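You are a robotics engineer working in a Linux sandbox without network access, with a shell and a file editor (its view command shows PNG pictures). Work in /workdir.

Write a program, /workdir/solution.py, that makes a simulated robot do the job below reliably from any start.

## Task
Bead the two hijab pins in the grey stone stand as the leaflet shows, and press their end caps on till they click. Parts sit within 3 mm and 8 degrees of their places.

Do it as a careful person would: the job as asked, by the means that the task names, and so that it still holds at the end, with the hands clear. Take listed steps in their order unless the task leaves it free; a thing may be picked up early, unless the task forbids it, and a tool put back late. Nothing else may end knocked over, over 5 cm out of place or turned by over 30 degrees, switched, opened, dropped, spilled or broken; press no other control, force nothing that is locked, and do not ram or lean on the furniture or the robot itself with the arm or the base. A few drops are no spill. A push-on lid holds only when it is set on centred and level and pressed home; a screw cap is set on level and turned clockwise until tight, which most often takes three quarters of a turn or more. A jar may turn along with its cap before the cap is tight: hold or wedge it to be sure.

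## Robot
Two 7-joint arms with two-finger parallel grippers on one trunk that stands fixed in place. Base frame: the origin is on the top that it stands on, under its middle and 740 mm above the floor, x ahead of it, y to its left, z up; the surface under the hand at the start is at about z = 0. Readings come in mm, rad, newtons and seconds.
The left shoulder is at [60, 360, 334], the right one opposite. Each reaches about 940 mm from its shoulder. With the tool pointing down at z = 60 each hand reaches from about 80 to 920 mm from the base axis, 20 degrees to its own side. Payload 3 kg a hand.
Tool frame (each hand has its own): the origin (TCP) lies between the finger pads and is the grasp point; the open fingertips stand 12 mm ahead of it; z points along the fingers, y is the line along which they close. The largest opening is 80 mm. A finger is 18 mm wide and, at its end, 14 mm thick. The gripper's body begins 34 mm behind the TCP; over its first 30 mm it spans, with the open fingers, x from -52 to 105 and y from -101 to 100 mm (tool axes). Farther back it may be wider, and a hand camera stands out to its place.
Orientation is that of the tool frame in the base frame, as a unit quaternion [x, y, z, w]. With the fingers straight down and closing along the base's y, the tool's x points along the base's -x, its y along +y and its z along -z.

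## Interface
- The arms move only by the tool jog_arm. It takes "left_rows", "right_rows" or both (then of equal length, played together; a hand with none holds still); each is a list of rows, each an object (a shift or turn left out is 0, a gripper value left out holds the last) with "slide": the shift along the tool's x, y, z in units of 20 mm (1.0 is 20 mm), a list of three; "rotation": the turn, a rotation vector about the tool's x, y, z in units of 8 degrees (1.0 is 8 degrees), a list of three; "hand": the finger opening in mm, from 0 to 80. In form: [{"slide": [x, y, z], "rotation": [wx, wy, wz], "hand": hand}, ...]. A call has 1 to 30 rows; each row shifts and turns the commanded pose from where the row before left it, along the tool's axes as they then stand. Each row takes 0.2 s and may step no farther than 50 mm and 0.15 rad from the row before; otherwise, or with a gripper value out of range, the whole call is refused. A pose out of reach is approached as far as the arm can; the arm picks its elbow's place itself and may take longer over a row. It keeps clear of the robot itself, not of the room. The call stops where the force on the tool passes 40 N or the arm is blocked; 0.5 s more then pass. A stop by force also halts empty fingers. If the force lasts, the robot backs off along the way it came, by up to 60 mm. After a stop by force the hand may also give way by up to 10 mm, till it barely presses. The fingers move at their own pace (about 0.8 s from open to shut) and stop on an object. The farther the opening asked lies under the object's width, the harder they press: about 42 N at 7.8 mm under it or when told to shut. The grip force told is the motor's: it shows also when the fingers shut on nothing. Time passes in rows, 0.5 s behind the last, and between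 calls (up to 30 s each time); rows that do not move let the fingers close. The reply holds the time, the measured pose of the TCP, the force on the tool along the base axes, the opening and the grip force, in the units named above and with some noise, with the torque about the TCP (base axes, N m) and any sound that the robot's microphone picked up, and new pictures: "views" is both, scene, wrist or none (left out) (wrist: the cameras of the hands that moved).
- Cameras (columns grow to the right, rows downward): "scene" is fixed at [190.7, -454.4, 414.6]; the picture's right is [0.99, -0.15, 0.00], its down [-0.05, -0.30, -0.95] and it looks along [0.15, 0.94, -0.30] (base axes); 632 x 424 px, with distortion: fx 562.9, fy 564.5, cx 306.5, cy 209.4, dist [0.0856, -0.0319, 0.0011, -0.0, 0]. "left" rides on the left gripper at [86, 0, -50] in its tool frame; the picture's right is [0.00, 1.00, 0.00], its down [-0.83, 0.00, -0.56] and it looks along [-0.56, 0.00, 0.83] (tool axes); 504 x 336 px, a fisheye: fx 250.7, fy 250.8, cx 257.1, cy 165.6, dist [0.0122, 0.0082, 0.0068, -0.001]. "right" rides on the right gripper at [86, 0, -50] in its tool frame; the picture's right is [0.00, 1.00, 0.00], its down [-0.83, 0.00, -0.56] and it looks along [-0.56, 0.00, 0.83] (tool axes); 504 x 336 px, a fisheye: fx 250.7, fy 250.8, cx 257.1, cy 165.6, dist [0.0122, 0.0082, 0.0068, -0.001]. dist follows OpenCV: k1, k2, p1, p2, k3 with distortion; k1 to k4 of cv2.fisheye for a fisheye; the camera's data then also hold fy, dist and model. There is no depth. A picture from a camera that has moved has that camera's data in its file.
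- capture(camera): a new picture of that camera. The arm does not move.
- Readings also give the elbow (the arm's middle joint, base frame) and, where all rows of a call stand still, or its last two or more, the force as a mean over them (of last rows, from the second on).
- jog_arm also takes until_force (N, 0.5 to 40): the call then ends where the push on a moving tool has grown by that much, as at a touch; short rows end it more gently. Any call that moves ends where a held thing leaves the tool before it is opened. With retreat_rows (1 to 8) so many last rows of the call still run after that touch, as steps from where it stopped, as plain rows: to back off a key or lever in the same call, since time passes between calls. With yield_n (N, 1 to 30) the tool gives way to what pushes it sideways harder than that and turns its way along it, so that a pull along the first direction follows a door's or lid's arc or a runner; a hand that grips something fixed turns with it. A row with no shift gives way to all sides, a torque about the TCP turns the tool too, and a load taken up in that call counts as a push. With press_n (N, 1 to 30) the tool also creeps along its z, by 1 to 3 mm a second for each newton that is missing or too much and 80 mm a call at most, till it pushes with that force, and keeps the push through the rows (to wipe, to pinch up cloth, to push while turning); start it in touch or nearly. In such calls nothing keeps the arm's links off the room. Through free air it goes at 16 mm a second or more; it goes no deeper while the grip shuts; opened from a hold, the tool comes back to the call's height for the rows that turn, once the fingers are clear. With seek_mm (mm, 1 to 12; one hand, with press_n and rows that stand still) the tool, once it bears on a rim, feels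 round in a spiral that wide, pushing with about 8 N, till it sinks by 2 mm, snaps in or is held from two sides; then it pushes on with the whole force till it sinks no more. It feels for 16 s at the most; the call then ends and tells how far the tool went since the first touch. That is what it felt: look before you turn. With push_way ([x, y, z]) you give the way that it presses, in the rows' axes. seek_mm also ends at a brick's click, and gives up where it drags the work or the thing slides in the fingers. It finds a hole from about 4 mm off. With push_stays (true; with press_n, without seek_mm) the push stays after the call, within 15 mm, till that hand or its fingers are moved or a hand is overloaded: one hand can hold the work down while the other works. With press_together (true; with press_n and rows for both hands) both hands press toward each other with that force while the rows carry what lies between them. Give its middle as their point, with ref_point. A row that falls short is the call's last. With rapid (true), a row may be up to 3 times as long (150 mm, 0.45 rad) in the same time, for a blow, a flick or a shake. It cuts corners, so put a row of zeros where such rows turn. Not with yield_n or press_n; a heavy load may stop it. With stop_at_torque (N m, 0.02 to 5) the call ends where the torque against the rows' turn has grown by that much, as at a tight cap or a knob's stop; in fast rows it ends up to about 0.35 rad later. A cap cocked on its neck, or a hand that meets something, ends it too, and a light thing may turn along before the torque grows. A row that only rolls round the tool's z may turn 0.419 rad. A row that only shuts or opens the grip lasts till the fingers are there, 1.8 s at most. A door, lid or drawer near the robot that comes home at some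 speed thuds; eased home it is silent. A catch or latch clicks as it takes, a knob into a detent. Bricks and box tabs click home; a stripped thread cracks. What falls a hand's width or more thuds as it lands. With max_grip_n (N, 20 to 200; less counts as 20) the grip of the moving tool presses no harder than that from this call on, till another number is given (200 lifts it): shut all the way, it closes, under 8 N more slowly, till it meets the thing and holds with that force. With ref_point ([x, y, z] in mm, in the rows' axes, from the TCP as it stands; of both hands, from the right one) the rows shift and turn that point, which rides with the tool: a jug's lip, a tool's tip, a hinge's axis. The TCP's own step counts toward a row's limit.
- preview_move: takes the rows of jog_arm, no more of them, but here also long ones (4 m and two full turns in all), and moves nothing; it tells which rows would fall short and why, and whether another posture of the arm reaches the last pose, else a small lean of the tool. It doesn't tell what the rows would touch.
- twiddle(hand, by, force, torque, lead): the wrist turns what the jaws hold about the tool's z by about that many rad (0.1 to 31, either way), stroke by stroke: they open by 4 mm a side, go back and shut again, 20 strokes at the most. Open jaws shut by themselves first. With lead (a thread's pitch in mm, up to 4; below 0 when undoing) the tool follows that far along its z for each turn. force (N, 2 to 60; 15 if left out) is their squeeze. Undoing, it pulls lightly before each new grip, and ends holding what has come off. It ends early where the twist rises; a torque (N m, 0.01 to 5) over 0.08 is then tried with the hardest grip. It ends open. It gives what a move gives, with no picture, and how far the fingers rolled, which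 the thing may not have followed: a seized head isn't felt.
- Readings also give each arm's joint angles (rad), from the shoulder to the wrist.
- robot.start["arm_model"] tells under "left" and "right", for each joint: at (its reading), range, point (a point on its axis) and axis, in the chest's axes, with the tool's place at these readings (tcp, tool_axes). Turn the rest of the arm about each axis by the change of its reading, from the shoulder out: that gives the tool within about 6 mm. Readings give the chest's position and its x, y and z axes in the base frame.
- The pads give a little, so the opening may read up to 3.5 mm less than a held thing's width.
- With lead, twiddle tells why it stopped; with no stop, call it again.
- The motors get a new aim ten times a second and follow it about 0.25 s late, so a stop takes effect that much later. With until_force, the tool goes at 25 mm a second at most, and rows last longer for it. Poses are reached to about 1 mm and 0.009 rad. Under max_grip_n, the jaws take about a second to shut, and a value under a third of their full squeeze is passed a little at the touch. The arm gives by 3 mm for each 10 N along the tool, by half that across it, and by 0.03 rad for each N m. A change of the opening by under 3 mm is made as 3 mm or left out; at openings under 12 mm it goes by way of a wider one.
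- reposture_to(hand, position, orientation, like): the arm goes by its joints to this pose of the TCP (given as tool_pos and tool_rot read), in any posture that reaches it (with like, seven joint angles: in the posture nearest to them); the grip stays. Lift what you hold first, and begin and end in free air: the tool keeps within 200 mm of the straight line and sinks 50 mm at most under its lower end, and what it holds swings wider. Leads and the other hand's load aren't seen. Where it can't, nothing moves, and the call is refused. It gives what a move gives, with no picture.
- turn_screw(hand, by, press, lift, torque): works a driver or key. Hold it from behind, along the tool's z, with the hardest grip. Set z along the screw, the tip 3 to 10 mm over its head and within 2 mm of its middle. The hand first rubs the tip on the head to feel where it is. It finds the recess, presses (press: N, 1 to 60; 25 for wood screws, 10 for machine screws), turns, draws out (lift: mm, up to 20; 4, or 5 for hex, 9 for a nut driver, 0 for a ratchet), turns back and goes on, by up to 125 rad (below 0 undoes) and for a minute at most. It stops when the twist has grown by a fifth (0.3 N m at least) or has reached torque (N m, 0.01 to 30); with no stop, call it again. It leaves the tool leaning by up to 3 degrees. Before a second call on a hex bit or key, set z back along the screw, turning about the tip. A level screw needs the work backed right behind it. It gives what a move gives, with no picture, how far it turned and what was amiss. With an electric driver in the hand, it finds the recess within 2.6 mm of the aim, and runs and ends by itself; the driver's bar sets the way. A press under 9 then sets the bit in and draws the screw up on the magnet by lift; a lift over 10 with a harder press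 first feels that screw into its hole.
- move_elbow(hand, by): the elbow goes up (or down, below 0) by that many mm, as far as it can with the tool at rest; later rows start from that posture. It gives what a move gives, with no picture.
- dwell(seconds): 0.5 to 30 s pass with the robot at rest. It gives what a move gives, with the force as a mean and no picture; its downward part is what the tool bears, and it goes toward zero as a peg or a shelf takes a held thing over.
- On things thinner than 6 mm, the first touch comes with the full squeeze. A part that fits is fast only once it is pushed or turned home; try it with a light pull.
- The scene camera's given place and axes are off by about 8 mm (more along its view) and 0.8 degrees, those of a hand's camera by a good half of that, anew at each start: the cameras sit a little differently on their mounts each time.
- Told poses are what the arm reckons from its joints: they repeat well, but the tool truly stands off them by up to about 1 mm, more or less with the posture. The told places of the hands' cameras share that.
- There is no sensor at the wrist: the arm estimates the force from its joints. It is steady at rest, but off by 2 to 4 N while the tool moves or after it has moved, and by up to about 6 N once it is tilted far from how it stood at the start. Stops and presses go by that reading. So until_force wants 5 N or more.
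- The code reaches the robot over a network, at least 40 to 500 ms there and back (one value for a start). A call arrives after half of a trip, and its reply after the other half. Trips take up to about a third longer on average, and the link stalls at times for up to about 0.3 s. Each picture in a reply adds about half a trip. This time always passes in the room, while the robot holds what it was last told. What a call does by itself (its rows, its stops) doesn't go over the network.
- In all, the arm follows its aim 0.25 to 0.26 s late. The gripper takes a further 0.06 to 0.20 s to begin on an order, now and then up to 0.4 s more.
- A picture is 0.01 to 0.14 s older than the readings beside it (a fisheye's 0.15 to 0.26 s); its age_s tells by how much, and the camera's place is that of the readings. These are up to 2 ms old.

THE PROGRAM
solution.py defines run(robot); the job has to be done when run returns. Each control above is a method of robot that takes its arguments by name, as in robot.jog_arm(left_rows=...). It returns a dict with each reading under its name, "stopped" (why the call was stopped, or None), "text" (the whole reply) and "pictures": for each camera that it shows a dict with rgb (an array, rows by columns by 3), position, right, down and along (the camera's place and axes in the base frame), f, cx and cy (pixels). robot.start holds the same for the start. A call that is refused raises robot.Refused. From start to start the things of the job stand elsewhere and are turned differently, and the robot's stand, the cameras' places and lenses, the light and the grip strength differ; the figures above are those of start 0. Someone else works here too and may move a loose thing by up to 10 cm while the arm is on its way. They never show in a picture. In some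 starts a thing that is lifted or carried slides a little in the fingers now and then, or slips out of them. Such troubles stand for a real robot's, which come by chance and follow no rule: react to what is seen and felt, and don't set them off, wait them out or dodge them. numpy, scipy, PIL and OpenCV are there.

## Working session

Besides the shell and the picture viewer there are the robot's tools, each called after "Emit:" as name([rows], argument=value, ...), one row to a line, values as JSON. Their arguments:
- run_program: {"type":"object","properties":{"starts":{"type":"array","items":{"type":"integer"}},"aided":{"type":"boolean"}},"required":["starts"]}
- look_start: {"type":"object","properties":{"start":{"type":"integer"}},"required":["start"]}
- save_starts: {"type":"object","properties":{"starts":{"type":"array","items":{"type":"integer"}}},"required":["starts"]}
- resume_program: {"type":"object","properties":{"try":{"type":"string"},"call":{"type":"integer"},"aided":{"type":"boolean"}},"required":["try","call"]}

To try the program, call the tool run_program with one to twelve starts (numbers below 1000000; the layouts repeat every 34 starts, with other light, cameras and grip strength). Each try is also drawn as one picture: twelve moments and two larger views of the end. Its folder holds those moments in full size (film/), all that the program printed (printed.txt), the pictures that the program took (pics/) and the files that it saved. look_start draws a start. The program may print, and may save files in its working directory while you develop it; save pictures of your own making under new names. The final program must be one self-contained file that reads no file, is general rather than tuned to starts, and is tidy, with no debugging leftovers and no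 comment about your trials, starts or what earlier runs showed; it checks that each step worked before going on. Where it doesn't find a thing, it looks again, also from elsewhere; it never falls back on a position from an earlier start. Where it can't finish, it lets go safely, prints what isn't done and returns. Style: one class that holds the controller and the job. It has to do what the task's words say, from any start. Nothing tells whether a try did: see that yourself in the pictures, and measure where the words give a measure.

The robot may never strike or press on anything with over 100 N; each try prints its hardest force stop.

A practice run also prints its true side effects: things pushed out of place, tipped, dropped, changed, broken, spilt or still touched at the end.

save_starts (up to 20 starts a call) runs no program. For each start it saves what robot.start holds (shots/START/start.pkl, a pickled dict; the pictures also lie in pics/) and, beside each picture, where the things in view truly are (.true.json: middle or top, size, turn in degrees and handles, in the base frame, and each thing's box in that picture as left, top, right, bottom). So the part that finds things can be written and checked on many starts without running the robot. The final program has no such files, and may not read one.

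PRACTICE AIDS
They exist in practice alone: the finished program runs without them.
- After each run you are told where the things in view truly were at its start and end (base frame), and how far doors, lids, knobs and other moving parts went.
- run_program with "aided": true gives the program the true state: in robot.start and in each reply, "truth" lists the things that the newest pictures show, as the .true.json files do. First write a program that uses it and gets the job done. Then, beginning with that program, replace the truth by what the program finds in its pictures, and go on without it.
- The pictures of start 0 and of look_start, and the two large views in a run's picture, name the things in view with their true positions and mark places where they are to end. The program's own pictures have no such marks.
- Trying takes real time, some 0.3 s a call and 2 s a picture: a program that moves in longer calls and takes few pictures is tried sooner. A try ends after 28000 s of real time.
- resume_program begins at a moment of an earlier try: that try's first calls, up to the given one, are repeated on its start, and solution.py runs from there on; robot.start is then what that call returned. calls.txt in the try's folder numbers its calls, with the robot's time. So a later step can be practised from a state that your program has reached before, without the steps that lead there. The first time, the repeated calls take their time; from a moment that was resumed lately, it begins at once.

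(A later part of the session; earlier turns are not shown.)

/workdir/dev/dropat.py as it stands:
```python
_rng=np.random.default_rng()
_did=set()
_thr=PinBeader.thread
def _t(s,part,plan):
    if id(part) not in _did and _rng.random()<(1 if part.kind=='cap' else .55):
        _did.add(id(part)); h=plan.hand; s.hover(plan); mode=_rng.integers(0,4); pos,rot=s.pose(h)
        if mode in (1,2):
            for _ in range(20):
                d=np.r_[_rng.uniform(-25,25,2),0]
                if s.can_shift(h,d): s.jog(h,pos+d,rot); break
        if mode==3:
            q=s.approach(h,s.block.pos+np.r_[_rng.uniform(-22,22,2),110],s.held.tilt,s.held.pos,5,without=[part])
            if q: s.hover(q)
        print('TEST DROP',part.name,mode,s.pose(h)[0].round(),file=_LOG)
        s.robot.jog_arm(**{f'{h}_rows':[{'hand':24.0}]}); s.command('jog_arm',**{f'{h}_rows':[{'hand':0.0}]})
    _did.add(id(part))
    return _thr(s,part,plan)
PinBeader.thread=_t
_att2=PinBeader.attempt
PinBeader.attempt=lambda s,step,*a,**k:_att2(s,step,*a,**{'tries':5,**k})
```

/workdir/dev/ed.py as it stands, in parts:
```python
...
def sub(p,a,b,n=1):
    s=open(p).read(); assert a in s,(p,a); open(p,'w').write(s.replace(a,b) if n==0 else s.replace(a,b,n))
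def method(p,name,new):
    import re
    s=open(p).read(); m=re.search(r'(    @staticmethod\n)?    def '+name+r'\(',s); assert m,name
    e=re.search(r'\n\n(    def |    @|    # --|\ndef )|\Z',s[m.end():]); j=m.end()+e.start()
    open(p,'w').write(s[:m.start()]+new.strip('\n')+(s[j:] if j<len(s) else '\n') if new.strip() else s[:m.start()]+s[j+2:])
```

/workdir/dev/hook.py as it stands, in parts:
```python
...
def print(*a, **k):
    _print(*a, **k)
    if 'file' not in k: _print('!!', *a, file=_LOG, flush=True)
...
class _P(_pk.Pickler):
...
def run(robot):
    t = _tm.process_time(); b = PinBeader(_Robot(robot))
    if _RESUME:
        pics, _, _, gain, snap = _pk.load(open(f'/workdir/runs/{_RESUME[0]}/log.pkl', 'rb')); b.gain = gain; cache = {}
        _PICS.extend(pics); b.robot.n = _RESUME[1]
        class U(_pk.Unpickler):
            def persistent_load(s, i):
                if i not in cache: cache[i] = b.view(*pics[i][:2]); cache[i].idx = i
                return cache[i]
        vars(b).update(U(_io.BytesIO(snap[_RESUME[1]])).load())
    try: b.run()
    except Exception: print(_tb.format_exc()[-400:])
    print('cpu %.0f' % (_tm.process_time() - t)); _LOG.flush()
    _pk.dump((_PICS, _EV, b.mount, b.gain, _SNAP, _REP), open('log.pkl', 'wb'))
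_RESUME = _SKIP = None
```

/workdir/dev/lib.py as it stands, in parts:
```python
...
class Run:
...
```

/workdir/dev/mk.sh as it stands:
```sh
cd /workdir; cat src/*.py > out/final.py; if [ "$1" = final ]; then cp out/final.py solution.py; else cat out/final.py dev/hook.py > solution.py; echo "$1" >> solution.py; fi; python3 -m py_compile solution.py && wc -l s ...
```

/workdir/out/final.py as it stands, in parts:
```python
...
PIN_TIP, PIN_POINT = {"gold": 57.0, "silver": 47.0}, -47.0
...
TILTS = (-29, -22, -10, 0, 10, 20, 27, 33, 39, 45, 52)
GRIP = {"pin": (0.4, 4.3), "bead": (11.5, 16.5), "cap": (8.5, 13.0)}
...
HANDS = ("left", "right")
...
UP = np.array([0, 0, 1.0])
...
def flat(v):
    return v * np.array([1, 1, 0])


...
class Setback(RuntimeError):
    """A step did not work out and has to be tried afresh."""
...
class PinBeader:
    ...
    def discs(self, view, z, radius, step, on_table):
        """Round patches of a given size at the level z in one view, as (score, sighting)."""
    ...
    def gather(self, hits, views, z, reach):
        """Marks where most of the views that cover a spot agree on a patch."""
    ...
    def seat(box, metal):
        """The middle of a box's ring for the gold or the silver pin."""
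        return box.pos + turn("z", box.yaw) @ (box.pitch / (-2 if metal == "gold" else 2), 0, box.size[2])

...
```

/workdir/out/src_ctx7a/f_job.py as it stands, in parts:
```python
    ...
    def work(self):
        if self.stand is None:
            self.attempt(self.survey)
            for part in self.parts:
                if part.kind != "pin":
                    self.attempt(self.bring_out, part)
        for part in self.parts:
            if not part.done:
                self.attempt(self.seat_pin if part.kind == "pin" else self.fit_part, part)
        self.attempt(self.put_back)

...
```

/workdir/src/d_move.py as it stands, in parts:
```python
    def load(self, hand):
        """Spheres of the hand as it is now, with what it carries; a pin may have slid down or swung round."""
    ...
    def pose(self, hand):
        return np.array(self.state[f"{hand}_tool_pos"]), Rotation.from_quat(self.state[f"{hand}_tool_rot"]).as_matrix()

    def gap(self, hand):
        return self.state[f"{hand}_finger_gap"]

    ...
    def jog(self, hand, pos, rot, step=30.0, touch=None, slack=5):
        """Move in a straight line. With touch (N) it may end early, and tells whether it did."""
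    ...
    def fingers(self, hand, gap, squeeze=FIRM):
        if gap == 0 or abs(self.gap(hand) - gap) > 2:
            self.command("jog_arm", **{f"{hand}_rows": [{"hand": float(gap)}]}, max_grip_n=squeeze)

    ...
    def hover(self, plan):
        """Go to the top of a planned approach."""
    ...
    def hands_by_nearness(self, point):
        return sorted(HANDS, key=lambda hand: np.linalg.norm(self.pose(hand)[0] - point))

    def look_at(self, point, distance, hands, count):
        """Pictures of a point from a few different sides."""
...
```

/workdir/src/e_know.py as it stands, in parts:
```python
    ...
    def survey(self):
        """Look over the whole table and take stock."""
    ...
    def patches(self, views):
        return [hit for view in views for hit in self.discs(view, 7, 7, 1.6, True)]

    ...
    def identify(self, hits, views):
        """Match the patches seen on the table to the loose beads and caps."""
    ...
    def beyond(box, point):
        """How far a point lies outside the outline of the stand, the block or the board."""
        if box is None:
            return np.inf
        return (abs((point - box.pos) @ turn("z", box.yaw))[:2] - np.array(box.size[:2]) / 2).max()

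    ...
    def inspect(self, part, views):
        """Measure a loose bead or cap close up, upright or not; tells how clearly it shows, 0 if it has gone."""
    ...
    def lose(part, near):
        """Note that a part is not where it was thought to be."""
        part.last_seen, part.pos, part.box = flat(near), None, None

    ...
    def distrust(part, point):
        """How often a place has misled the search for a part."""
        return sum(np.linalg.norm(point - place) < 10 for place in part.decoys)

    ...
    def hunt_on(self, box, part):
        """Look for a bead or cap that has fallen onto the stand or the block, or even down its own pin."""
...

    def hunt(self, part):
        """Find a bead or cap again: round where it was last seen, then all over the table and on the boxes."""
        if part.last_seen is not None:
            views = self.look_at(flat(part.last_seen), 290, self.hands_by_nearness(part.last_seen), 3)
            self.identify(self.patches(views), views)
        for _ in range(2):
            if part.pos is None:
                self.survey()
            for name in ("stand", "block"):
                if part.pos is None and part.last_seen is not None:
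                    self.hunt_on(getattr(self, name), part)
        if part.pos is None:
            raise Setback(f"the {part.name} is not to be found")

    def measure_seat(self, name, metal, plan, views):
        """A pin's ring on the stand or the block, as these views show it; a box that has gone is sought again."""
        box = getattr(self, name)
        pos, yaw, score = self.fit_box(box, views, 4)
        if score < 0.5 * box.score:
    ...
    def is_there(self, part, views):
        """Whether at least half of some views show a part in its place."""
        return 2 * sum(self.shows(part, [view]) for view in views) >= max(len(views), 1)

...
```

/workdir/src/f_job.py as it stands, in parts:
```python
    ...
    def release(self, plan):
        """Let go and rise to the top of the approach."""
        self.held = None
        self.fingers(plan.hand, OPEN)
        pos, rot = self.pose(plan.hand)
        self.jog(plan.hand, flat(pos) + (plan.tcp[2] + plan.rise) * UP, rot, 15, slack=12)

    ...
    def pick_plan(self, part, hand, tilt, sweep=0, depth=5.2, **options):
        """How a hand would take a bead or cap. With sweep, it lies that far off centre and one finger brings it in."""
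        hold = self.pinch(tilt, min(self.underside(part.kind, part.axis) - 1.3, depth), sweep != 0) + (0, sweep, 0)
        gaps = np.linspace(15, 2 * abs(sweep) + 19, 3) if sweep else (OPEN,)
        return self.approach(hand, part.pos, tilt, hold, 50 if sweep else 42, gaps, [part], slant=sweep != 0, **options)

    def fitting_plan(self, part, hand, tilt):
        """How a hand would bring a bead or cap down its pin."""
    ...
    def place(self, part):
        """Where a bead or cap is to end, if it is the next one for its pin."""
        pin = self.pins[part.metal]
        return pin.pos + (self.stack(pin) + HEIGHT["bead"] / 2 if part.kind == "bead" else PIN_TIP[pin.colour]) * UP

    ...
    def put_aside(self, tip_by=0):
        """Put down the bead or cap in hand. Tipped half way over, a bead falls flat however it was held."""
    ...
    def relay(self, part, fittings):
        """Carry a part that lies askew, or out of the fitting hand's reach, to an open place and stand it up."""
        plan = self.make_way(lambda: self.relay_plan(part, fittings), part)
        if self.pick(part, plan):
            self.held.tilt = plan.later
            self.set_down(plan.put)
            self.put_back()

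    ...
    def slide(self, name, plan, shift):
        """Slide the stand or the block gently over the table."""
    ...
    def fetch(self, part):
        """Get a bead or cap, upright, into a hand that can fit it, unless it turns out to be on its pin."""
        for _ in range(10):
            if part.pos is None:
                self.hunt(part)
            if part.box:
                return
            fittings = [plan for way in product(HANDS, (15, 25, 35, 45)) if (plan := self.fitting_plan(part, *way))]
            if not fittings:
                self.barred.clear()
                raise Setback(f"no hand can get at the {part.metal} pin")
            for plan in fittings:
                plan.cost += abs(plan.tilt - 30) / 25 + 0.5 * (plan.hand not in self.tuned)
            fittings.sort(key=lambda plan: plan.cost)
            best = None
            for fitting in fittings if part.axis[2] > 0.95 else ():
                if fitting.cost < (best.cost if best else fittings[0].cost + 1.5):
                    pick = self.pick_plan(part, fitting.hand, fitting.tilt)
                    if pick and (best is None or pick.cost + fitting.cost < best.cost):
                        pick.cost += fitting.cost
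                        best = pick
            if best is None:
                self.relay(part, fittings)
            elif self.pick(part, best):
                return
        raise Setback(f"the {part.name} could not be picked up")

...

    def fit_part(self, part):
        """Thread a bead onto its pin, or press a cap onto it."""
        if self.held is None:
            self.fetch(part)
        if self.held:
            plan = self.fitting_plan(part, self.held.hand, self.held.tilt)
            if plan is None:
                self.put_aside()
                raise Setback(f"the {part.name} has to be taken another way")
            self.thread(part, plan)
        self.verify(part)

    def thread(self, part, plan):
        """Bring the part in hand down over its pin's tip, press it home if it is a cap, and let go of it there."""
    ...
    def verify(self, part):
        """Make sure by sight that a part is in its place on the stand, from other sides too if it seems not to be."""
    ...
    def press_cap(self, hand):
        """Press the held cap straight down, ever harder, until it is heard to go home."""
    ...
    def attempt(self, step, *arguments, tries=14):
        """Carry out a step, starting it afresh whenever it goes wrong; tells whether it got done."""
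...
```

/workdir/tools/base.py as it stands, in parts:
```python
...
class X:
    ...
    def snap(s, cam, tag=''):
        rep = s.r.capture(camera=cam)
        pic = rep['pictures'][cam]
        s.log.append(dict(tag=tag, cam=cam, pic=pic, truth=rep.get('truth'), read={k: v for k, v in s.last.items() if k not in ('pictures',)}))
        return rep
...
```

View /workdir/out/v.png

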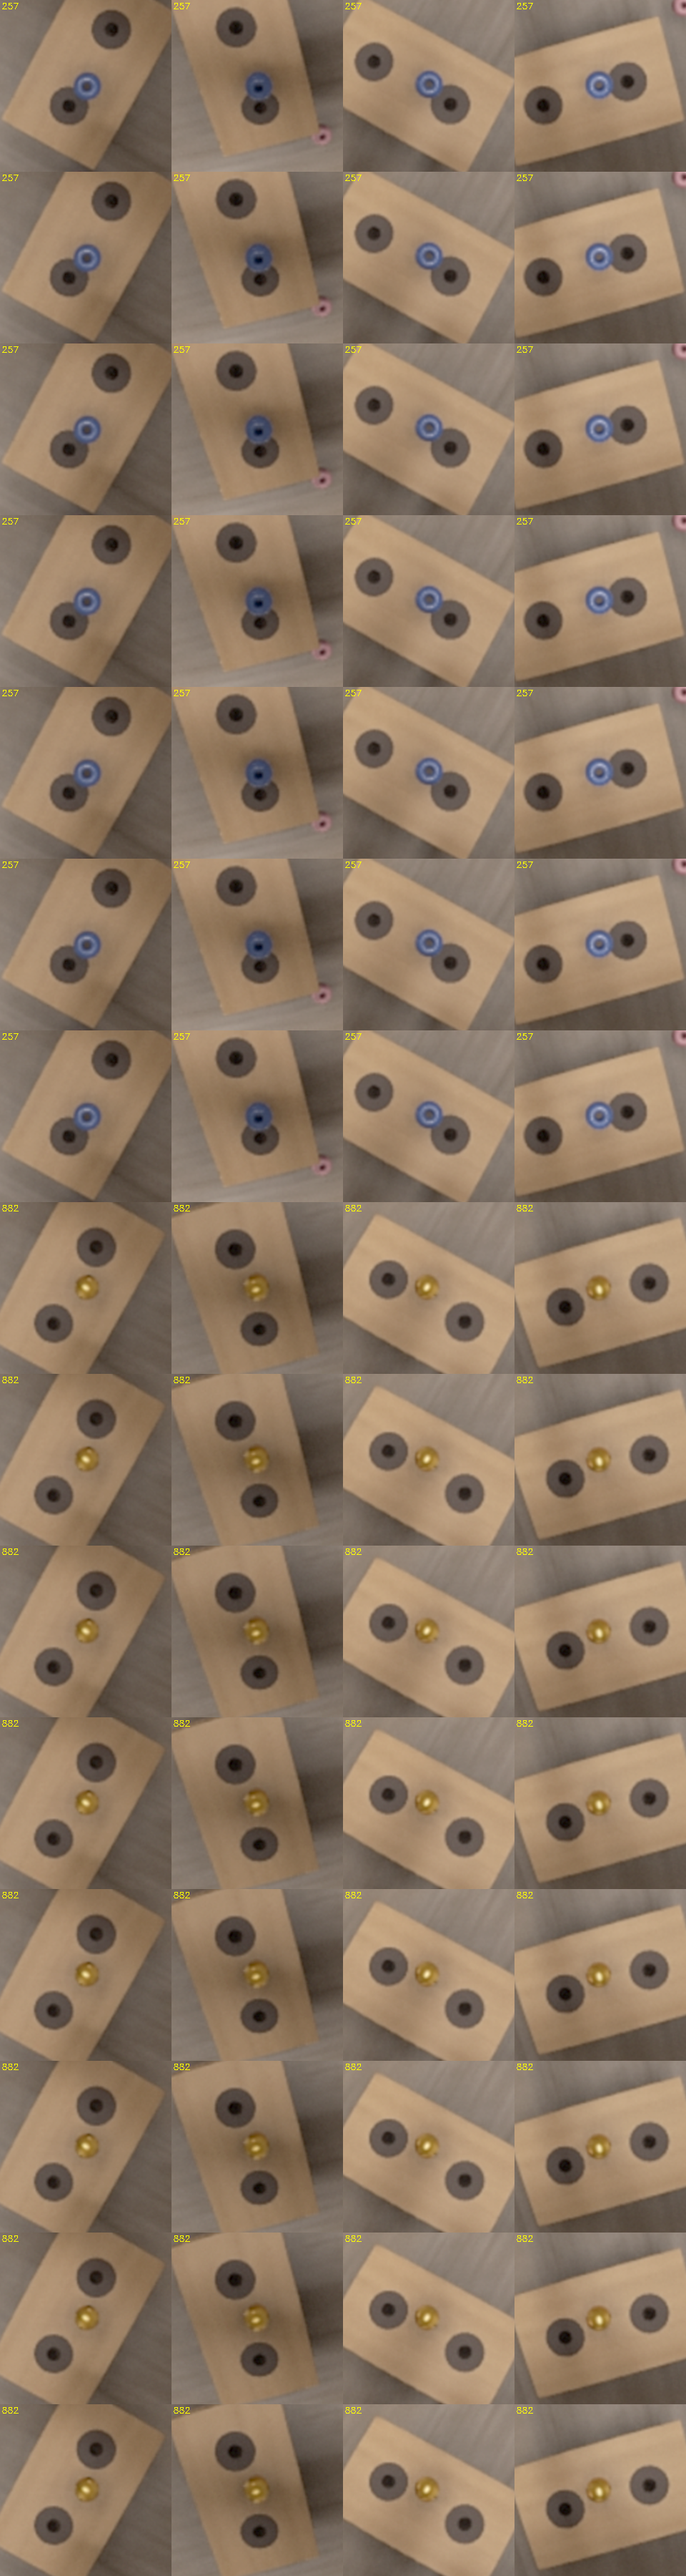

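```bash
cd /workdir; cp -r src out/src_ctx9_start; cat dev/ed.py; cd dev; cat > e12.py <<'E'
from ed import *
method(K,'hunt_on','''    def hunt_on(self, box, part, least):
        """Look for a bead or cap that has fallen onto the stand or the block, whose rings look rather like one."""
        top = box.size[2]
        views = self.look_at(box.pos + top * UP, 190, self.hands_by_nearness(box.pos), 4)
        hits = [hit for view in views for hit in self.discs(view, top + 6, 7, 1.6, False)]
        found, last_seen = [(least, None, UP)], part.last_seen
        for mark in self.gather(hits, views, top + 6, 4):
            apart = min(np.linalg.norm(flat(mark.pos - self.seat(box, metal))) for metal in PIN_TIP)
            part.pos, part.axis = mark.pos, UP
            if self.beyond(box, mark.pos) < 2 and (apart > 10 or box is self.block):
                clarity = self.inspect(part, views) - 0.2 * (apart < 7) - 0.1 * self.distrust(part, part.pos)
                found.append((clarity, part.pos, part.axis))
        _, part.pos, part.axis = max(found, key=lambda fit: fit[0])
        part.last_seen = last_seen
''')
method(K,'hunt','''    def hunt(self, part):
        """Find a bead or cap again: round where it was last seen, then all over the table and on the boxes."""
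        boxes = () if part.last_seen is None else (self.stand, self.block)
        for box in boxes:
            if part.pos is None and (self.beyond(box, part.last_seen) < 30 or len(part.decoys) > 1):
                self.hunt_on(box, part, 0.3)
        if part.pos is None and part.last_seen is not None:
            views = self.look_at(flat(part.last_seen), 290, self.hands_by_nearness(part.last_seen), 3)
            self.identify(self.patches(views), views)
        for least in (0.3, 0.1):
            if part.pos is None:
                self.survey()
            for box in boxes:
                if part.pos is None:
                    self.hunt_on(box, part, least)
        if part.pos is None:
            raise Setback(f"the {part.name} is not to be found")
''')
method(F,'fetch','''    def fitting_plans(self, part):
        """The ways of bringing a bead or cap down its pin, the best first."""
        plans = [plan for way in product(HANDS, (15, 25, 35, 45)) if (plan := self.fitting_plan(part, *way))]
        if not plans:
            self.barred.clear()
            raise Setback(f"no hand can get at the {part.metal} pin")
        for plan in plans:
            plan.cost += abs(plan.tilt - 30) / 25 + 0.5 * (plan.hand not in self.tuned)
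        return sorted(plans, key=lambda plan: plan.cost)

    def has_landed(self, part):
        """Whether a bead or cap that was lost over the stand is on its pin. A cap is felt for, and pressed home."""
        if part.last_seen is None or self.beyond(self.stand, part.last_seen) > 30:
            return False
        landed = SimpleNamespace(**{**vars(part), "pos": self.place(part), "axis": UP, "box": "stand"})
        if part.kind == "bead":
            found = self.is_there(landed, self.look_at(landed.pos, 190, self.hands_by_nearness(landed.pos), 3))
        else:
            plan = self.fitting_plans(part)[0]
            self.hover(plan)
            try:
                self.jog(plan.hand, landed.pos + 14 * UP - plan.rot @ plan.hold, plan.rot, 5, touch=7)
                self.jog(plan.hand, landed.pos + UP - plan.rot @ plan.hold, plan.rot, 3, touch=7)
                self.fingers(plan.hand, 5)
                if found := self.gap(plan.hand) > GRIP["cap"][0]:
                    self.press_cap(plan.hand)
            finally:
                self.release(plan)
        if found:
            vars(part).update(vars(landed))
        return found

    def fetch(self, part):
        """Get a bead or cap, upright, into a hand that can fit it; False if it turns out to be on its pin."""
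        for _ in range(10):
            if part.pos is None:
                if self.has_landed(part):
                    return False
                self.hunt(part)
            fittings, best = self.fitting_plans(part), None
            for fitting in fittings if part.axis[2] > 0.95 else ():
                if fitting.cost < (best.cost if best else fittings[0].cost + 1.5):
                    pick = self.pick_plan(part, fitting.hand, fitting.tilt)
                    if pick and (best is None or pick.cost + fitting.cost < best.cost):
                        pick.cost += fitting.cost
                        best = pick
            if best is None:
                self.relay(part, fittings)
            elif self.pick(part, best):
                return True
        raise Setback(f"the {part.name} could not be picked up")
''')
method(F,'fit_part','''    def fit_part(self, part):
        """Thread a bead onto its pin, or press a cap onto it."""
        if part.box is None and (self.held or self.fetch(part)):
            plan = self.fitting_plan(part, self.held.hand, self.held.tilt)
            if plan is None or (part.kind == "cap" and self.held.gap > UPRIGHT_CAP):
                self.put_aside()
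                raise Setback(f"the {part.name} has to be taken another way")
            self.thread(part, plan)
            self.verify(part)
        elif not self.clicked:
            self.verify(part)
''')
E
grep -n "clicked" ../src/*.py
```

```text
A,B,C,D,K,F,H=['/workdir/'+p for p in 'src/a_head.py src/b_see.py src/c_plan.py src/d_move.py src/e_know.py src/f_job.py dev/hook.py'.split()]
def sub(p,a,b,n=1):
    s=open(p).read(); assert a in s,(p,a); open(p,'w').write(s.replace(a,b) if n==0 else s.replace(a,b,n))
def method(p,name,new):
    import re
    s=open(p).read(); m=re.search(r'(    @staticmethod\n)?    def '+name+r'\(',s); assert m,name
    e=re.search(r'\n\n(    def |    @|    # --|\ndef )|\Z',s[m.end():]); j=m.end()+e.start()
    open(p,'w').write(s[:m.start()]+new.strip('\n')+(s[j:] if j<len(s) else '\n') if new.strip() else s[:m.start()]+s[j+2:])
../src/a_head.py:157:        self.surveys, self.clicked = 0, False
../src/d_move.py:85:        self.clicked |= "snap" in self.state["text"] or "click" in self.state["text"]
../src/f_job.py:289:        brim, tried, self.clicked = touch, [], False
../src/f_job.py:304:            if self.clicked or reached < brim - 0.55 * depth:
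../src/f_job.py:507:            if not self.clicked:
../src/f_job.py:510:        if not self.clicked:
```

```bash
cd /workdir/dev; python3 - <<'E'
s=open('e12.py').read()
s=s.replace('''"axis": UP, "box": "stand"})''','''"axis": UP, "box": "stand", "done": True})''')
s=s.replace('''into a hand that can fit it; False if it turns out to be on its pin."""
        for _ in range(10):
            if part.pos is None:
                if self.has_landed(part):
                    return False
                self.hunt(part)
''','''into a hand that can fit it, unless it turns out to be on its pin."""
        for _ in range(10):
            if part.pos is None and not self.has_landed(part):
                self.hunt(part)
            if part.box:
                return
''').replace('''            elif self.pick(part, best):
                return True''','''            elif self.pick(part, best):
                return''')
s=s.replace('''        if part.box is None and (self.held or self.fetch(part)):
''','''        if self.held is None:
            self.fetch(part)
        if self.held:
''').replace('''            self.verify(part)
        elif not self.clicked:
''','''        if not part.done:
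''')
s+='''
sub(A,'"cap": (8.5, 13.0)}','"cap": (8.5, 17.0)}\\nUPRIGHT_CAP = 13.0')
sub(A,'GRIP = {','# The finger openings at which a part is held; a cap that opens them wider than an upright one lies askew.\\nGRIP = {')
sub(F,'f"the {self.held.part.name} did not click"','"the cap did not click"')
sub(F,"""        for part in self.parts:
            if not self.attempt(self.seat""","""        for part in self.parts:
            self.clicked = False
            if not self.attempt(self.seat""")
sub(F,"""        sweeps = (-30.5, -15, 15, 30.5)
""","""        sweeps, tilts = (-30.5, -15, 15, 30.5), TILTS + (60, 68, 76) * int(part.pos[2] > 40)
""")
sub(F,"product(HANDS, TILTS, offsets)","product(HANDS, tilts, offsets)")
sub(F,"""        if best:
            self.slide(*best)
            plan = planner()
""","""        if best and (part.kind == "pin" or self.inspect(part, self.look_at(part.pos, 190, HANDS, 3))):
            self.slide(*best)
            plan = planner()
""")
'''
open('e12.py','w').write(s)
E
python3 e12.py; grep -n "def make_way" -A28 ../src/f_job.py; cd ..; sh dev/mk.sh
```

```text
220:    def make_way(self, planner, part):
221-        """What a planner finds for getting at a part, after sliding the block or the stand aside if that helps."""
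222-        def leeway(name, shift):
223-            self.shift_box(name, shift)
224-            found = planner()
225-            self.shift_box(name, -shift)
226-            return found.leeway if found else np.inf
227-
228-        plan = planner()
229-        needed, best = plan.leeway if plan else np.inf, None
230-        for name in ("block", "stand") if needed > 2 else ():
231-            away = unit(flat(getattr(self, name).pos - part.pos))
232-            least = leeway(name, 5000 * away)
233-            for reach, angle in product((50, 80, 115, 150), (0, 0.5, -0.5, 1, -1, 1.5, -1.5)):
234-                shift = reach * turn("z", angle) @ away
235-                slide = needed > least and self.slide_plan(name, shift)
236-                if slide and (left := leeway(name, shift)) < needed:
237-                    needed, best = left, (name, slide, shift)
238-        if best and (part.kind == "pin" or self.inspect(part, self.look_at(part.pos, 190, HANDS, 3))):
239-            self.slide(*best)
240-            plan = planner()
241-        if plan is None:
242-            self.barred.clear()
243-            self.doubt(part)
244-            raise Setback(f"no hand can get at the {part.name}")
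245-        return plan
246-
247-    def put_back(self):
248-        """Return the stand or the block to its place if it was slid aside."""
1979 solution.py
```

```bash
cd /workdir/dev; python3 - <<'E'
from ed import *
sub(F,'''        if best and (part.kind == "pin" or self.inspect(part, self.look_at(part.pos, 190, HANDS, 3))):
''','''        if best and (part.kind == "pin" or self.distrust(part, part.pos)
                     or self.inspect(part, self.look_at(part.pos, 190, HANDS, 3))):
''')
sub(H,"'hunt_on', ","'hunt_on', 'has_landed', ")
from lib import *
for n in (218,219,220,221):
    r=Run(f'043_start{n}'); print(n,sorted(r.snap))
E
cd ..; grep -A4 'TEST DROP silver cap' runs/043_start219/log.txt | cut -c1-150; sed -n '750,756p' runs/043_start218/calls.txt | cut -c1-150
```

```text
218 [0, 35, 70, 121, 154, 301, 340, 372, 416, 447, 476, 510, 737, 1000, 1007, 1009]
219 [0, 35, 86, 123, 161, 297, 407, 511, 544, 688, 792, 917, 1664, 1666]
220 [0, 35, 81, 117, 153, 186, 286, 322, 450, 486, 1094, 1095]
221 [0, 35, 82, 117, 194, 273, 418, 598, 631, 716, 746, 870, 1029, 1030]
TEST DROP silver cap 0 [336.  77. 144.]
    .934 jog r [335.8  77.2 144.6] F [0.7, -0.4, -0.8] g 24.0 
    .935 jog r [335.8  77.2 144.5] F [1.0, -0.3, -0.9] g 0.0 
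!! Setback: the silver cap slipped from the fingers.
    .936 jog r [335.8  76.9 190.1] F [0.3, -1.9, 0.0] g 0.0 15
750 1042.3 s reposture_to
751 1043.8 s reposture_to
752 1044.9 s jog_arm
753 1046.6 s jog_arm
754 1049.1 s jog_arm
755 1050.2 s jog_arm
756 1051.4 s reposture_to
```

```bash
cd /workdir/dev; python3 - <<'E'
from ed import *
sub(H,"vars(b).update(U(_io.BytesIO(snap[_RESUME[1]])).load())","""vars(b).update(U(_io.BytesIO(snap[max(k for k in snap if k <= _RESUME[1])])).load())
        if len(_RESUME) > 2: b.lose(next(p for p in b.parts if not p.done), b.pose(_RESUME[2])[0])""")
E
cd ..; grep -B1 -A4 'TEST DROP silver cap' runs/043_start218/log.txt | cut -c1-150;  grep -B1 -A4 'TEST DROP white' runs/043_start220/log.txt | head -6 | cut -c1-150; sh dev/mk.sh "_RESUME=('043_start219',936,'right')"
```

```text
    .751 rep l [302.2 340.7 144.3] F [0.3, -1.7, -0.4] g 12.2 
TEST DROP silver cap 0 [302. 341. 144.]
    .752 jog l [302.4 340.7 144.2] F [0.1, -1.7, -0.4] g 24.3 
    .753 jog l [302.5 340.7 144.2] F [0.1, -1.7, -0.4] g 0.8 
!! Setback: the silver cap slipped from the fingers.
    .754 jog l [303.1 340.8 190. ] F [-0.6, -1.8, -1.2] g 0.8 15
    .207 rep r [290.5 257.7 156.6] F [-0.2, -1.9, -3.5] g 14.0 
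TEST DROP white bead 0 [290. 258. 157.]
    .208 jog r [290.4 257.8 155.9] F [0.0, -1.5, -3.9] g 24.1 
    .209 jog r [290.6 257.8 156.3] F [-0.7, -1.0, -4.2] g 0.0 
!! Setback: the white bead slipped from the fingers.
[209 255s] > fit_part <white bead None >
1981 solution.py
```

Emit:
resume_program(try="043_start219", call=936, aided=true)

```text
start 219: the program crashed; ended at 1341 s after 0 calls; force stops 0; side effects: none; picture: runs/044_start219/film.png
truly, at the start (base frame, mm): pin stand middle [365.0, 78.0, 26.0], turned -178.0 degrees; hijab pin middle [186.0, 233.0, 55.0], turned -90.0 degrees; bead middle [379.0, 424.0, 5.0], turned 139.0 degrees; bead middle [401.0, 372.0, 5.0], turned 99.0 degrees; bead middle [392.0, 304.0, 5.0], turned 89.0 degrees; bead middle [524.0, 447.0, 5.0], turned 42.0 degrees; hijab pin middle [234.0, 233.0, 50.0], turned -90.0 degrees; bead middle [563.0, 272.0, 5.0], turned 47.0 degrees; bead middle [287.0, 268.0, 5.0], turned 120.0 degrees; bead middle [339.0, 186.0, 5.0], turned -112.0 degrees; end cap middle [373.0, 480.0, 7.0], turned 160.0 degrees; end cap middle [322.0, 358.0, 7.0], turned 131.0 degrees; long divider middle [544.0, -145.0, 35.0], turned -90.0 degrees; rolled hijab middle [437.0, 0.0, 46.0], turned -115.0 degrees; long divider middle [509.0, -145.0, 35.0], turned -90.0 degrees; rolled hijab middle [437.0, -80.0, 46.0], turned 44.0 degrees
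truly, at the end (base frame, mm): pin stand middle [365.0, 78.0, 26.0], turned -178.0 degrees; hijab pin middle [393.0, 79.0, 57.0], turned -120.0 degrees; bead middle [393.0, 79.0, 66.0], turned -55.0 degrees; bead middle [392.0, 79.0, 76.0], turned -54.0 degrees; bead middle [392.0, 79.0, 86.0], turned -20.0 degrees; bead middle [394.0, 79.0, 96.0], turned -10.0 degrees; hijab pin middle [336.0, 77.0, 52.0], turned 21.0 degrees; bead middle [336.0, 78.0, 66.0], turned 17.0 degrees; bead middle [336.0, 78.0, 76.0], turned -98.0 degrees; bead middle [335.0, 78.0, 86.0], turned 151.0 degrees; end cap middle [393.0, 79.0, 109.0], turned 170.0 degrees; end cap middle [336.0, 77.0, 100.0], turned 58.0 degrees; rolled hijab middle [357.0, 0.0, 46.0], turned 178.0 degrees; rolled hijab middle [277.0, 0.0, 46.0], turned 111.0 degrees; rolled hijab middle [437.0, 0.0, 46.0], turned -115.0 degrees; rolled hijab middle [357.0, -80.0, 46.0], turned -23.0 degrees
Traceback (most recent call last):
  File "solution.py", line 1968, in run
    pics, _, _, gain, snap = _pk.load(open(f'/workdir/runs/{_RESUME[0]}/log.pkl', 'rb')); b.gain = gain; cache = {}
    ^^^^^^^^^^^^^^^^^^^^^^
ValueError: too many values to unpack (expected 5)
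```

```bash
cd /workdir; sed -i 's/pics, _, _, gain, snap = /pics, _, _, gain, snap, *_ = /' dev/hook.py; sh dev/mk.sh "_RESUME=('043_start219',936,'right')"
```

```text
1981 solution.py
```

Emit:
resume_program(try="043_start219", call=936, aided=true)

```text
start 219: the program ran to its end; ended at 1439 s after 57 calls; force stops 0; side effects: none; picture: runs/045_start219/film.png
truly, at the start (base frame, mm): pin stand middle [365.0, 78.0, 26.0], turned -178.0 degrees; hijab pin middle [186.0, 233.0, 55.0], turned -90.0 degrees; bead middle [379.0, 424.0, 5.0], turned 139.0 degrees; bead middle [401.0, 372.0, 5.0], turned 99.0 degrees; bead middle [392.0, 304.0, 5.0], turned 89.0 degrees; bead middle [524.0, 447.0, 5.0], turned 42.0 degrees; hijab pin middle [234.0, 233.0, 50.0], turned -90.0 degrees; bead middle [563.0, 272.0, 5.0], turned 47.0 degrees; bead middle [287.0, 268.0, 5.0], turned 120.0 degrees; bead middle [339.0, 186.0, 5.0], turned -112.0 degrees; end cap middle [373.0, 480.0, 7.0], turned 160.0 degrees; end cap middle [322.0, 358.0, 7.0], turned 131.0 degrees; long divider middle [544.0, -145.0, 35.0], turned -90.0 degrees; rolled hijab middle [437.0, 0.0, 46.0], turned -115.0 degrees; long divider middle [509.0, -145.0, 35.0], turned -90.0 degrees; rolled hijab middle [437.0, -80.0, 46.0], turned 44.0 degrees
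truly, at the end (base frame, mm): pin stand middle [365.0, 78.0, 26.0], turned -178.0 degrees; bead middle [393.0, 79.0, 66.0], turned -55.0 degrees; bead middle [392.0, 79.0, 76.0], turned -54.0 degrees; bead middle [392.0, 79.0, 86.0], turned -20.0 degrees; bead middle [394.0, 79.0, 96.0], turned -10.0 degrees; hijab pin middle [337.0, 78.0, 52.0], turned 21.0 degrees; bead middle [336.0, 78.0, 66.0], turned 17.0 degrees; bead middle [336.0, 78.0, 76.0], turned -98.0 degrees; bead middle [336.0, 78.0, 86.0], turned 151.0 degrees; end cap middle [393.0, 79.0, 109.0], turned 170.0 degrees; end cap middle [337.0, 78.0, 99.0], turned 58.0 degrees; rolled hijab middle [357.0, -80.0, 46.0], turned -23.0 degrees; rolled hijab middle [277.0, -80.0, 46.0], turned -90.0 degrees; rolled hijab middle [437.0, -80.0, 46.0], turned 44.0 degrees; bamboo organiser middle [336.0, -270.0, 32.0], turned -90.0 degrees; rolled hijab middle [357.0, 0.0, 46.0], turned 178.0 degrees
Both pins are beaded and capped.
cpu 19
```

```bash
cd /workdir; cut -c1-170 runs/045_start219/log.txt | head -50; sh dev/mk.sh "_RESUME=('043_start218',754,'left')"
```

```text
[936 0s] > survey
[936 0s] > hover <l t30 h190 c0.1 p[245 425 240] y0>
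    .937 rep r [ 329.3 -170.2  360. ] F [-0.8, -2.1, -1.8] g 0.0 
    .938 rep l [244.9 425.2 240.7] F [-1.9, 1.0, 3.2] g 24.0 
[940 1347s] > hover <l t30 h190 c0.1 p[395 435 230] y0>
    .941 rep l [395.  434.4 230.4] F [-1.0, 2.7, 1.7] g 24.0 
[943 1351s] > hover <l t30 h140 c0.1 p[505 395 240] y0>
    .944 rep l [505.3 394.6 241.3] F [-1.4, 1.3, 1.3] g 24.0 
[946 1354s] > hover <l t30 h155 c0.1 p[495 195 240] y0>
    .947 rep l [495.  194.5 241. ] F [-2.0, 1.7, 1.1] g 24.0 
[949 1358s] > hover <l t30 h130 c0.1 p[345 215 230] y0>
    .950 rep l [344.9 214.9 230.6] F [-1.1, 1.3, 2.9] g 24.0 
[952 1362s] > hover <l t30 h125 c0.1 p[185 195 230] y0>
    .953 rep l [185.3 195.1 231.2] F [-0.7, 1.8, 2.0] g 24.0 
[955 1365s] > hover <r t30 h210 c0.1 p[255  65 230] y0>
    .956 jog r [ 329.5 -169.7  360.1] F [-1.0, -1.7, -2.2] g 24.0 
    .957 rep l [330.2 384.9 519.6] F [-1.7, 0.2, 0.4] g 24.0 
    .958 rep r [254.8  65.6 231.4] F [-0.1, -2.3, -1.7] g 24.0 
[960 1372s] > hover <r t30 h230 c0.1 p[425  55 230] y0>
    .961 rep r [425.   55.2 230.6] F [0.0, -1.6, -1.1] g 24.0 
[963 1376s] > hover <r t30 h175 c0.2 p[405 245 230] y0>
    .964 rep r [404.8 245.4 231. ] F [-1.6, -1.4, -0.1] g 24.0 
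[966 1380s] > hover <r t30 h210 c0.1 p[215 255 230] y0>
    .967 rep r [214.7 255.1 230.5] F [-0.9, -3.9, -1.4] g 24.0 
[969]   calibrate -> None [ 2.05 -0.86 -5.4 ][0.01 0.06 0.17] [2.21 0.52 1.96][-0.15 -0.67 -0.15]
[969]   survey -> None <gold pin [392.3  79.5  52. ] > <silver pin [335.9  77.7  52. ] > <green bead [392.   79.7  66. ] > <blue bead [335.7  77.7  66. ] > <white bead [3
[969 1383s] > fit_part <silver cap [418.9 113.4   7.2] >
[969 1383s] > relay <silver cap [418.9 113.4   7.2] > (<r t25 h300 c0.5 p[336.  78.  98.] y0> <r t35 h300 c0.5 p[336.  78.  98.] y0> <l t25 h40 c0.6 p[336.  78.  98.] y0>
[969 1383s] > pick <silver cap [418.9 113.4   7.2] > <r t-22 h50 c4.0 p[419. 113.   7.] y0>
[969 1383s] > tune right
[969 1383s] > hover <r t-22 h50 c4.0 p[419. 113.   7.] y0>
    .970 rep r [234.4 249.3 257.5] F [-1.7, -1.7, -1.1] g 24.0 
    .971 rep r [285.7 227.9 202.8] F [-1.6, -1.7, -1.1] g 24.0 
    .972 rep r [335.4 197.4 151. ] F [-1.6, -2.2, -1.6] g 24.0 
    .973 rep r [379.1 158.1 102.4] F [-1.7, -1.2, -1.9] g 24.0 
    .974 rep r [418.2 112.5  58.1] F [-1.5, -2.1, -1.9] g 24.0 
    .975 jog r [430.  101.7  78.4] F [-1.3, -0.9, 0.2] g 24.0 
    .978 jog r [405.  121.6  78.2] F [0.2, -0.7, -0.1] g 24.0 
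[980]   inspect <silver cap [418.9 113.4   7.2] > -> 0  TRUE [393.0, 79.0, 66.0] tilt 0
[980 1414s] > has_landed <silver cap None >
[980 1414s] > hover <r t25 h310 c0.5 p[336.  78.  98.] y0>
    .981 rep r [404.2 120.9 172.5] F [-0.3, -3.1, -1.3] g 24.0 
    .982 rep r [387.7 104.1 161.2] F [-0.7, -1.0, -0.1] g 24.0 
    .983 rep r [365.7  89.9 152.6] F [1.2, -2.4, -1.5] g 24.0 
    .984 rep r [336.   77.1 144.6] F [0.6, -2.2, 1.1] g 24.0 
    .985 jog r [336.   77.4 122.5] F [0.8, -2.2, 0.6] g 24.0 7
    .986 jog r [336.4  77.2 109.1] F [-0.8, -0.8, 0.6] g 24.0 7
    .987 jog r [336.4  77.1 109. ] F [-1.0, -1.0, 0.6] g 11.8 
[987 1427s] > press_cap right
    .988 jog r [337.1  78.1 107.7] F [-2.9, -2.2, 10.2] g 11.8  heard: snap
1981 solution.py
```

Emit:
resume_program(try="043_start218", call=754, aided=true)

```text
start 218: the program ran to its end; ended at 1248 s after 117 calls; force stops 0; side effects: none; picture: runs/046_start218/film.png
truly, at the start (base frame, mm): pin stand middle [286.0, 320.0, 26.0], turned 51.0 degrees; hijab pin middle [327.0, 175.0, 55.0], turned -82.0 degrees; bead middle [560.0, 452.0, 5.0], turned 86.0 degrees; bead middle [555.0, 129.0, 10.0], turned -95.0 degrees; bead middle [396.0, 426.0, 5.0], turned 12.0 degrees; bead middle [379.0, 274.0, 5.0], turned -72.0 degrees; hijab pin middle [375.0, 182.0, 50.0], turned -82.0 degrees; bead middle [370.0, 391.0, 5.0], turned -98.0 degrees; bead middle [349.0, 104.0, 5.0], turned 48.0 degrees; bead middle [400.0, 328.0, 5.0], turned 131.0 degrees; end cap middle [160.0, 386.0, 7.0], turned 7.0 degrees; end cap middle [412.0, 377.0, 7.0], turned -83.0 degrees; rolled hijab middle [437.0, 0.0, 46.0], turned -115.0 degrees; rolled hijab middle [437.0, -80.0, 46.0], turned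 44.0 degrees; rolled hijab middle [357.0, 0.0, 46.0], turned 178.0 degrees; bead board middle [502.0, 219.0, 3.0], turned -92.0 degrees
truly, at the end (base frame, mm): pin stand middle [286.0, 321.0, 26.0], turned 53.0 degrees; hijab pin middle [270.0, 298.0, 57.0], turned 147.0 degrees; bead middle [270.0, 299.0, 66.0], turned 133.0 degrees; bead middle [270.0, 298.0, 96.0], turned -16.0 degrees; bead middle [269.0, 298.0, 86.0], turned -72.0 degrees; bead middle [270.0, 298.0, 76.0], turned -141.0 degrees; hijab pin middle [303.0, 343.0, 52.0], turned -132.0 degrees; bead middle [304.0, 344.0, 66.0], turned -175.0 degrees; bead middle [304.0, 343.0, 76.0], turned 93.0 degrees; bead middle [304.0, 343.0, 86.0], turned -4.0 degrees; end cap middle [270.0, 298.0, 109.0], turned 20.0 degrees; end cap middle [303.0, 343.0, 99.0], turned 29.0 degrees; rolled hijab middle [357.0, -80.0, 46.0], turned -23.0 degrees; rolled hijab middle [277.0, -80.0, 46.0], turned -90.0 degrees; rolled hijab middle [437.0, -80.0, 46.0], turned 44.0 degrees; bamboo organiser middle [336.0, -270.0, 32.0], turned -90.0 degrees
Setback: no hand can get at the silver cap.
Setback: no hand can get at the silver cap.
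Both pins are beaded and capped.
cpu 53
```

```bash
cd /workdir; grep -v '^    \.\|hover' runs/046_start218/log.txt | cut -c1-170 | head -50; sed -i "s/{'tries':5,/{'tries':7,/" dev/dropat.py; sh dev/mk.sh "$(cat dev/dropat.py)"
```

```text
[754 0s] > survey
[787]   calibrate -> None [-0.01 -1.84  4.06][ 0.16 -0.02 -0.51] [ 2.84  3.98 10.09][ 0.05  0.18 -0.34]
[787]   survey -> None <gold pin [269.2 298.2  52. ] > <silver pin [303.5 341.2  52. ] > <green bead [268.3 297.3  66. ] > <blue bead [303.4 341.2  66. ] > <white bead [2
[787 1090s] > fit_part <silver cap [ 78.1 448.1   7.2] >
[787 1090s] > relay <silver cap [ 78.1 448.1   7.2] > (<l t35 h190 c0.3 p[303. 341.  98.] y0> <r t25 h170 c0.4 p[303. 341.  98.] y0> <l t25 h180 c0.4 p[303. 341.  98.] y0
!! Setback: no hand can get at the silver cap.
[787 1090s] > fit_part <silver cap None >
[787 1090s] > has_landed <silver cap None >
[787 1090s] > hunt <silver cap None >
[787 1090s] > survey
[820]   calibrate -> None [-0.13 -2.11  3.97][ 0.26 -0.05 -0.51] [2.78 3.69 9.83][ 0.16  0.17 -0.38]
[820]   survey -> None <gold pin [267.9 296.9  52. ] > <silver pin [303.  340.5  52. ] > <green bead [267.9 296.9  66. ] > <blue bead [303.  340.5  66. ] > <white bead [2
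[820 1153s] > relay <silver cap [ 80.3 273.5   7.2] > (<l t35 h190 c0.3 p[303. 341.  98.] y0> <l t25 h180 c0.4 p[303. 341.  98.] y0> <r t25 h170 c0.4 p[303. 341.  98.] y0
!! Setback: no hand can get at the silver cap.
[820 1153s] > fit_part <silver cap None >
[820 1153s] > has_landed <silver cap None >
[820 1153s] > hunt <silver cap None >
[820 1153s] > hunt_on <box [285.5 318.7   0. ] 51.2 s0.77> <silver cap None > 0.30
[835]   inspect <silver cap [272.8 265.7  59.2] > -> 0.37  TRUE [272.0, 268.0, 59.0] tilt 0
[835]   inspect <silver cap [242.4 295.6  58. ] > -> 0  TRUE [270.0, 299.0, 66.0] tilt 0
[835]   inspect <silver cap [299.5 370.3  58. ] > -> 0  TRUE [304.0, 345.0, 66.0] tilt 0
[835 1196s] > pick <silver cap [272.8 265.7  59.2] > <l t35 h110 c2.3 p[273. 266.  59.] y0>
[835 1196s] > tune left
[844]   inspect <silver cap [272.5 268.   59.2] > -> 0.32  TRUE [272.0, 268.0, 59.0] tilt 0
[844 1212s] > grasp <silver cap [272.5 268.   59.2] > <l t35 h110 c2.3 p[273. 266.  59.] y0> [272.52 268.05  59.2 ]
[858]   measure_seat stand -> [303.63 343.04  52.  ]  TRUE [303.0, 344.0, 52.0] tilt 0
[858]   in_hand (<v> <v>) -> [-6.65 -0.44  6.81]  was [-5.77  0.    7.43] [ 0.58  0.   -0.82] world [327.99 322.41 135.6 ] TRUE [327.0, 323.0, 136.0] tilt 0
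[858 1228s] > lower_onto <l t35 h190 c0.1 p[303. 341.  98.] y0> [-10.68  -0.46  12.54] [303.63 343.04  99.  ] 1.40 7
[863 1236s] > press_cap left
[868]   shows <silver cap [303.6 343.   99. ] > -> True 
!! Both pins are beaded and capped.
!! cpu 53
2000 solution.py
```

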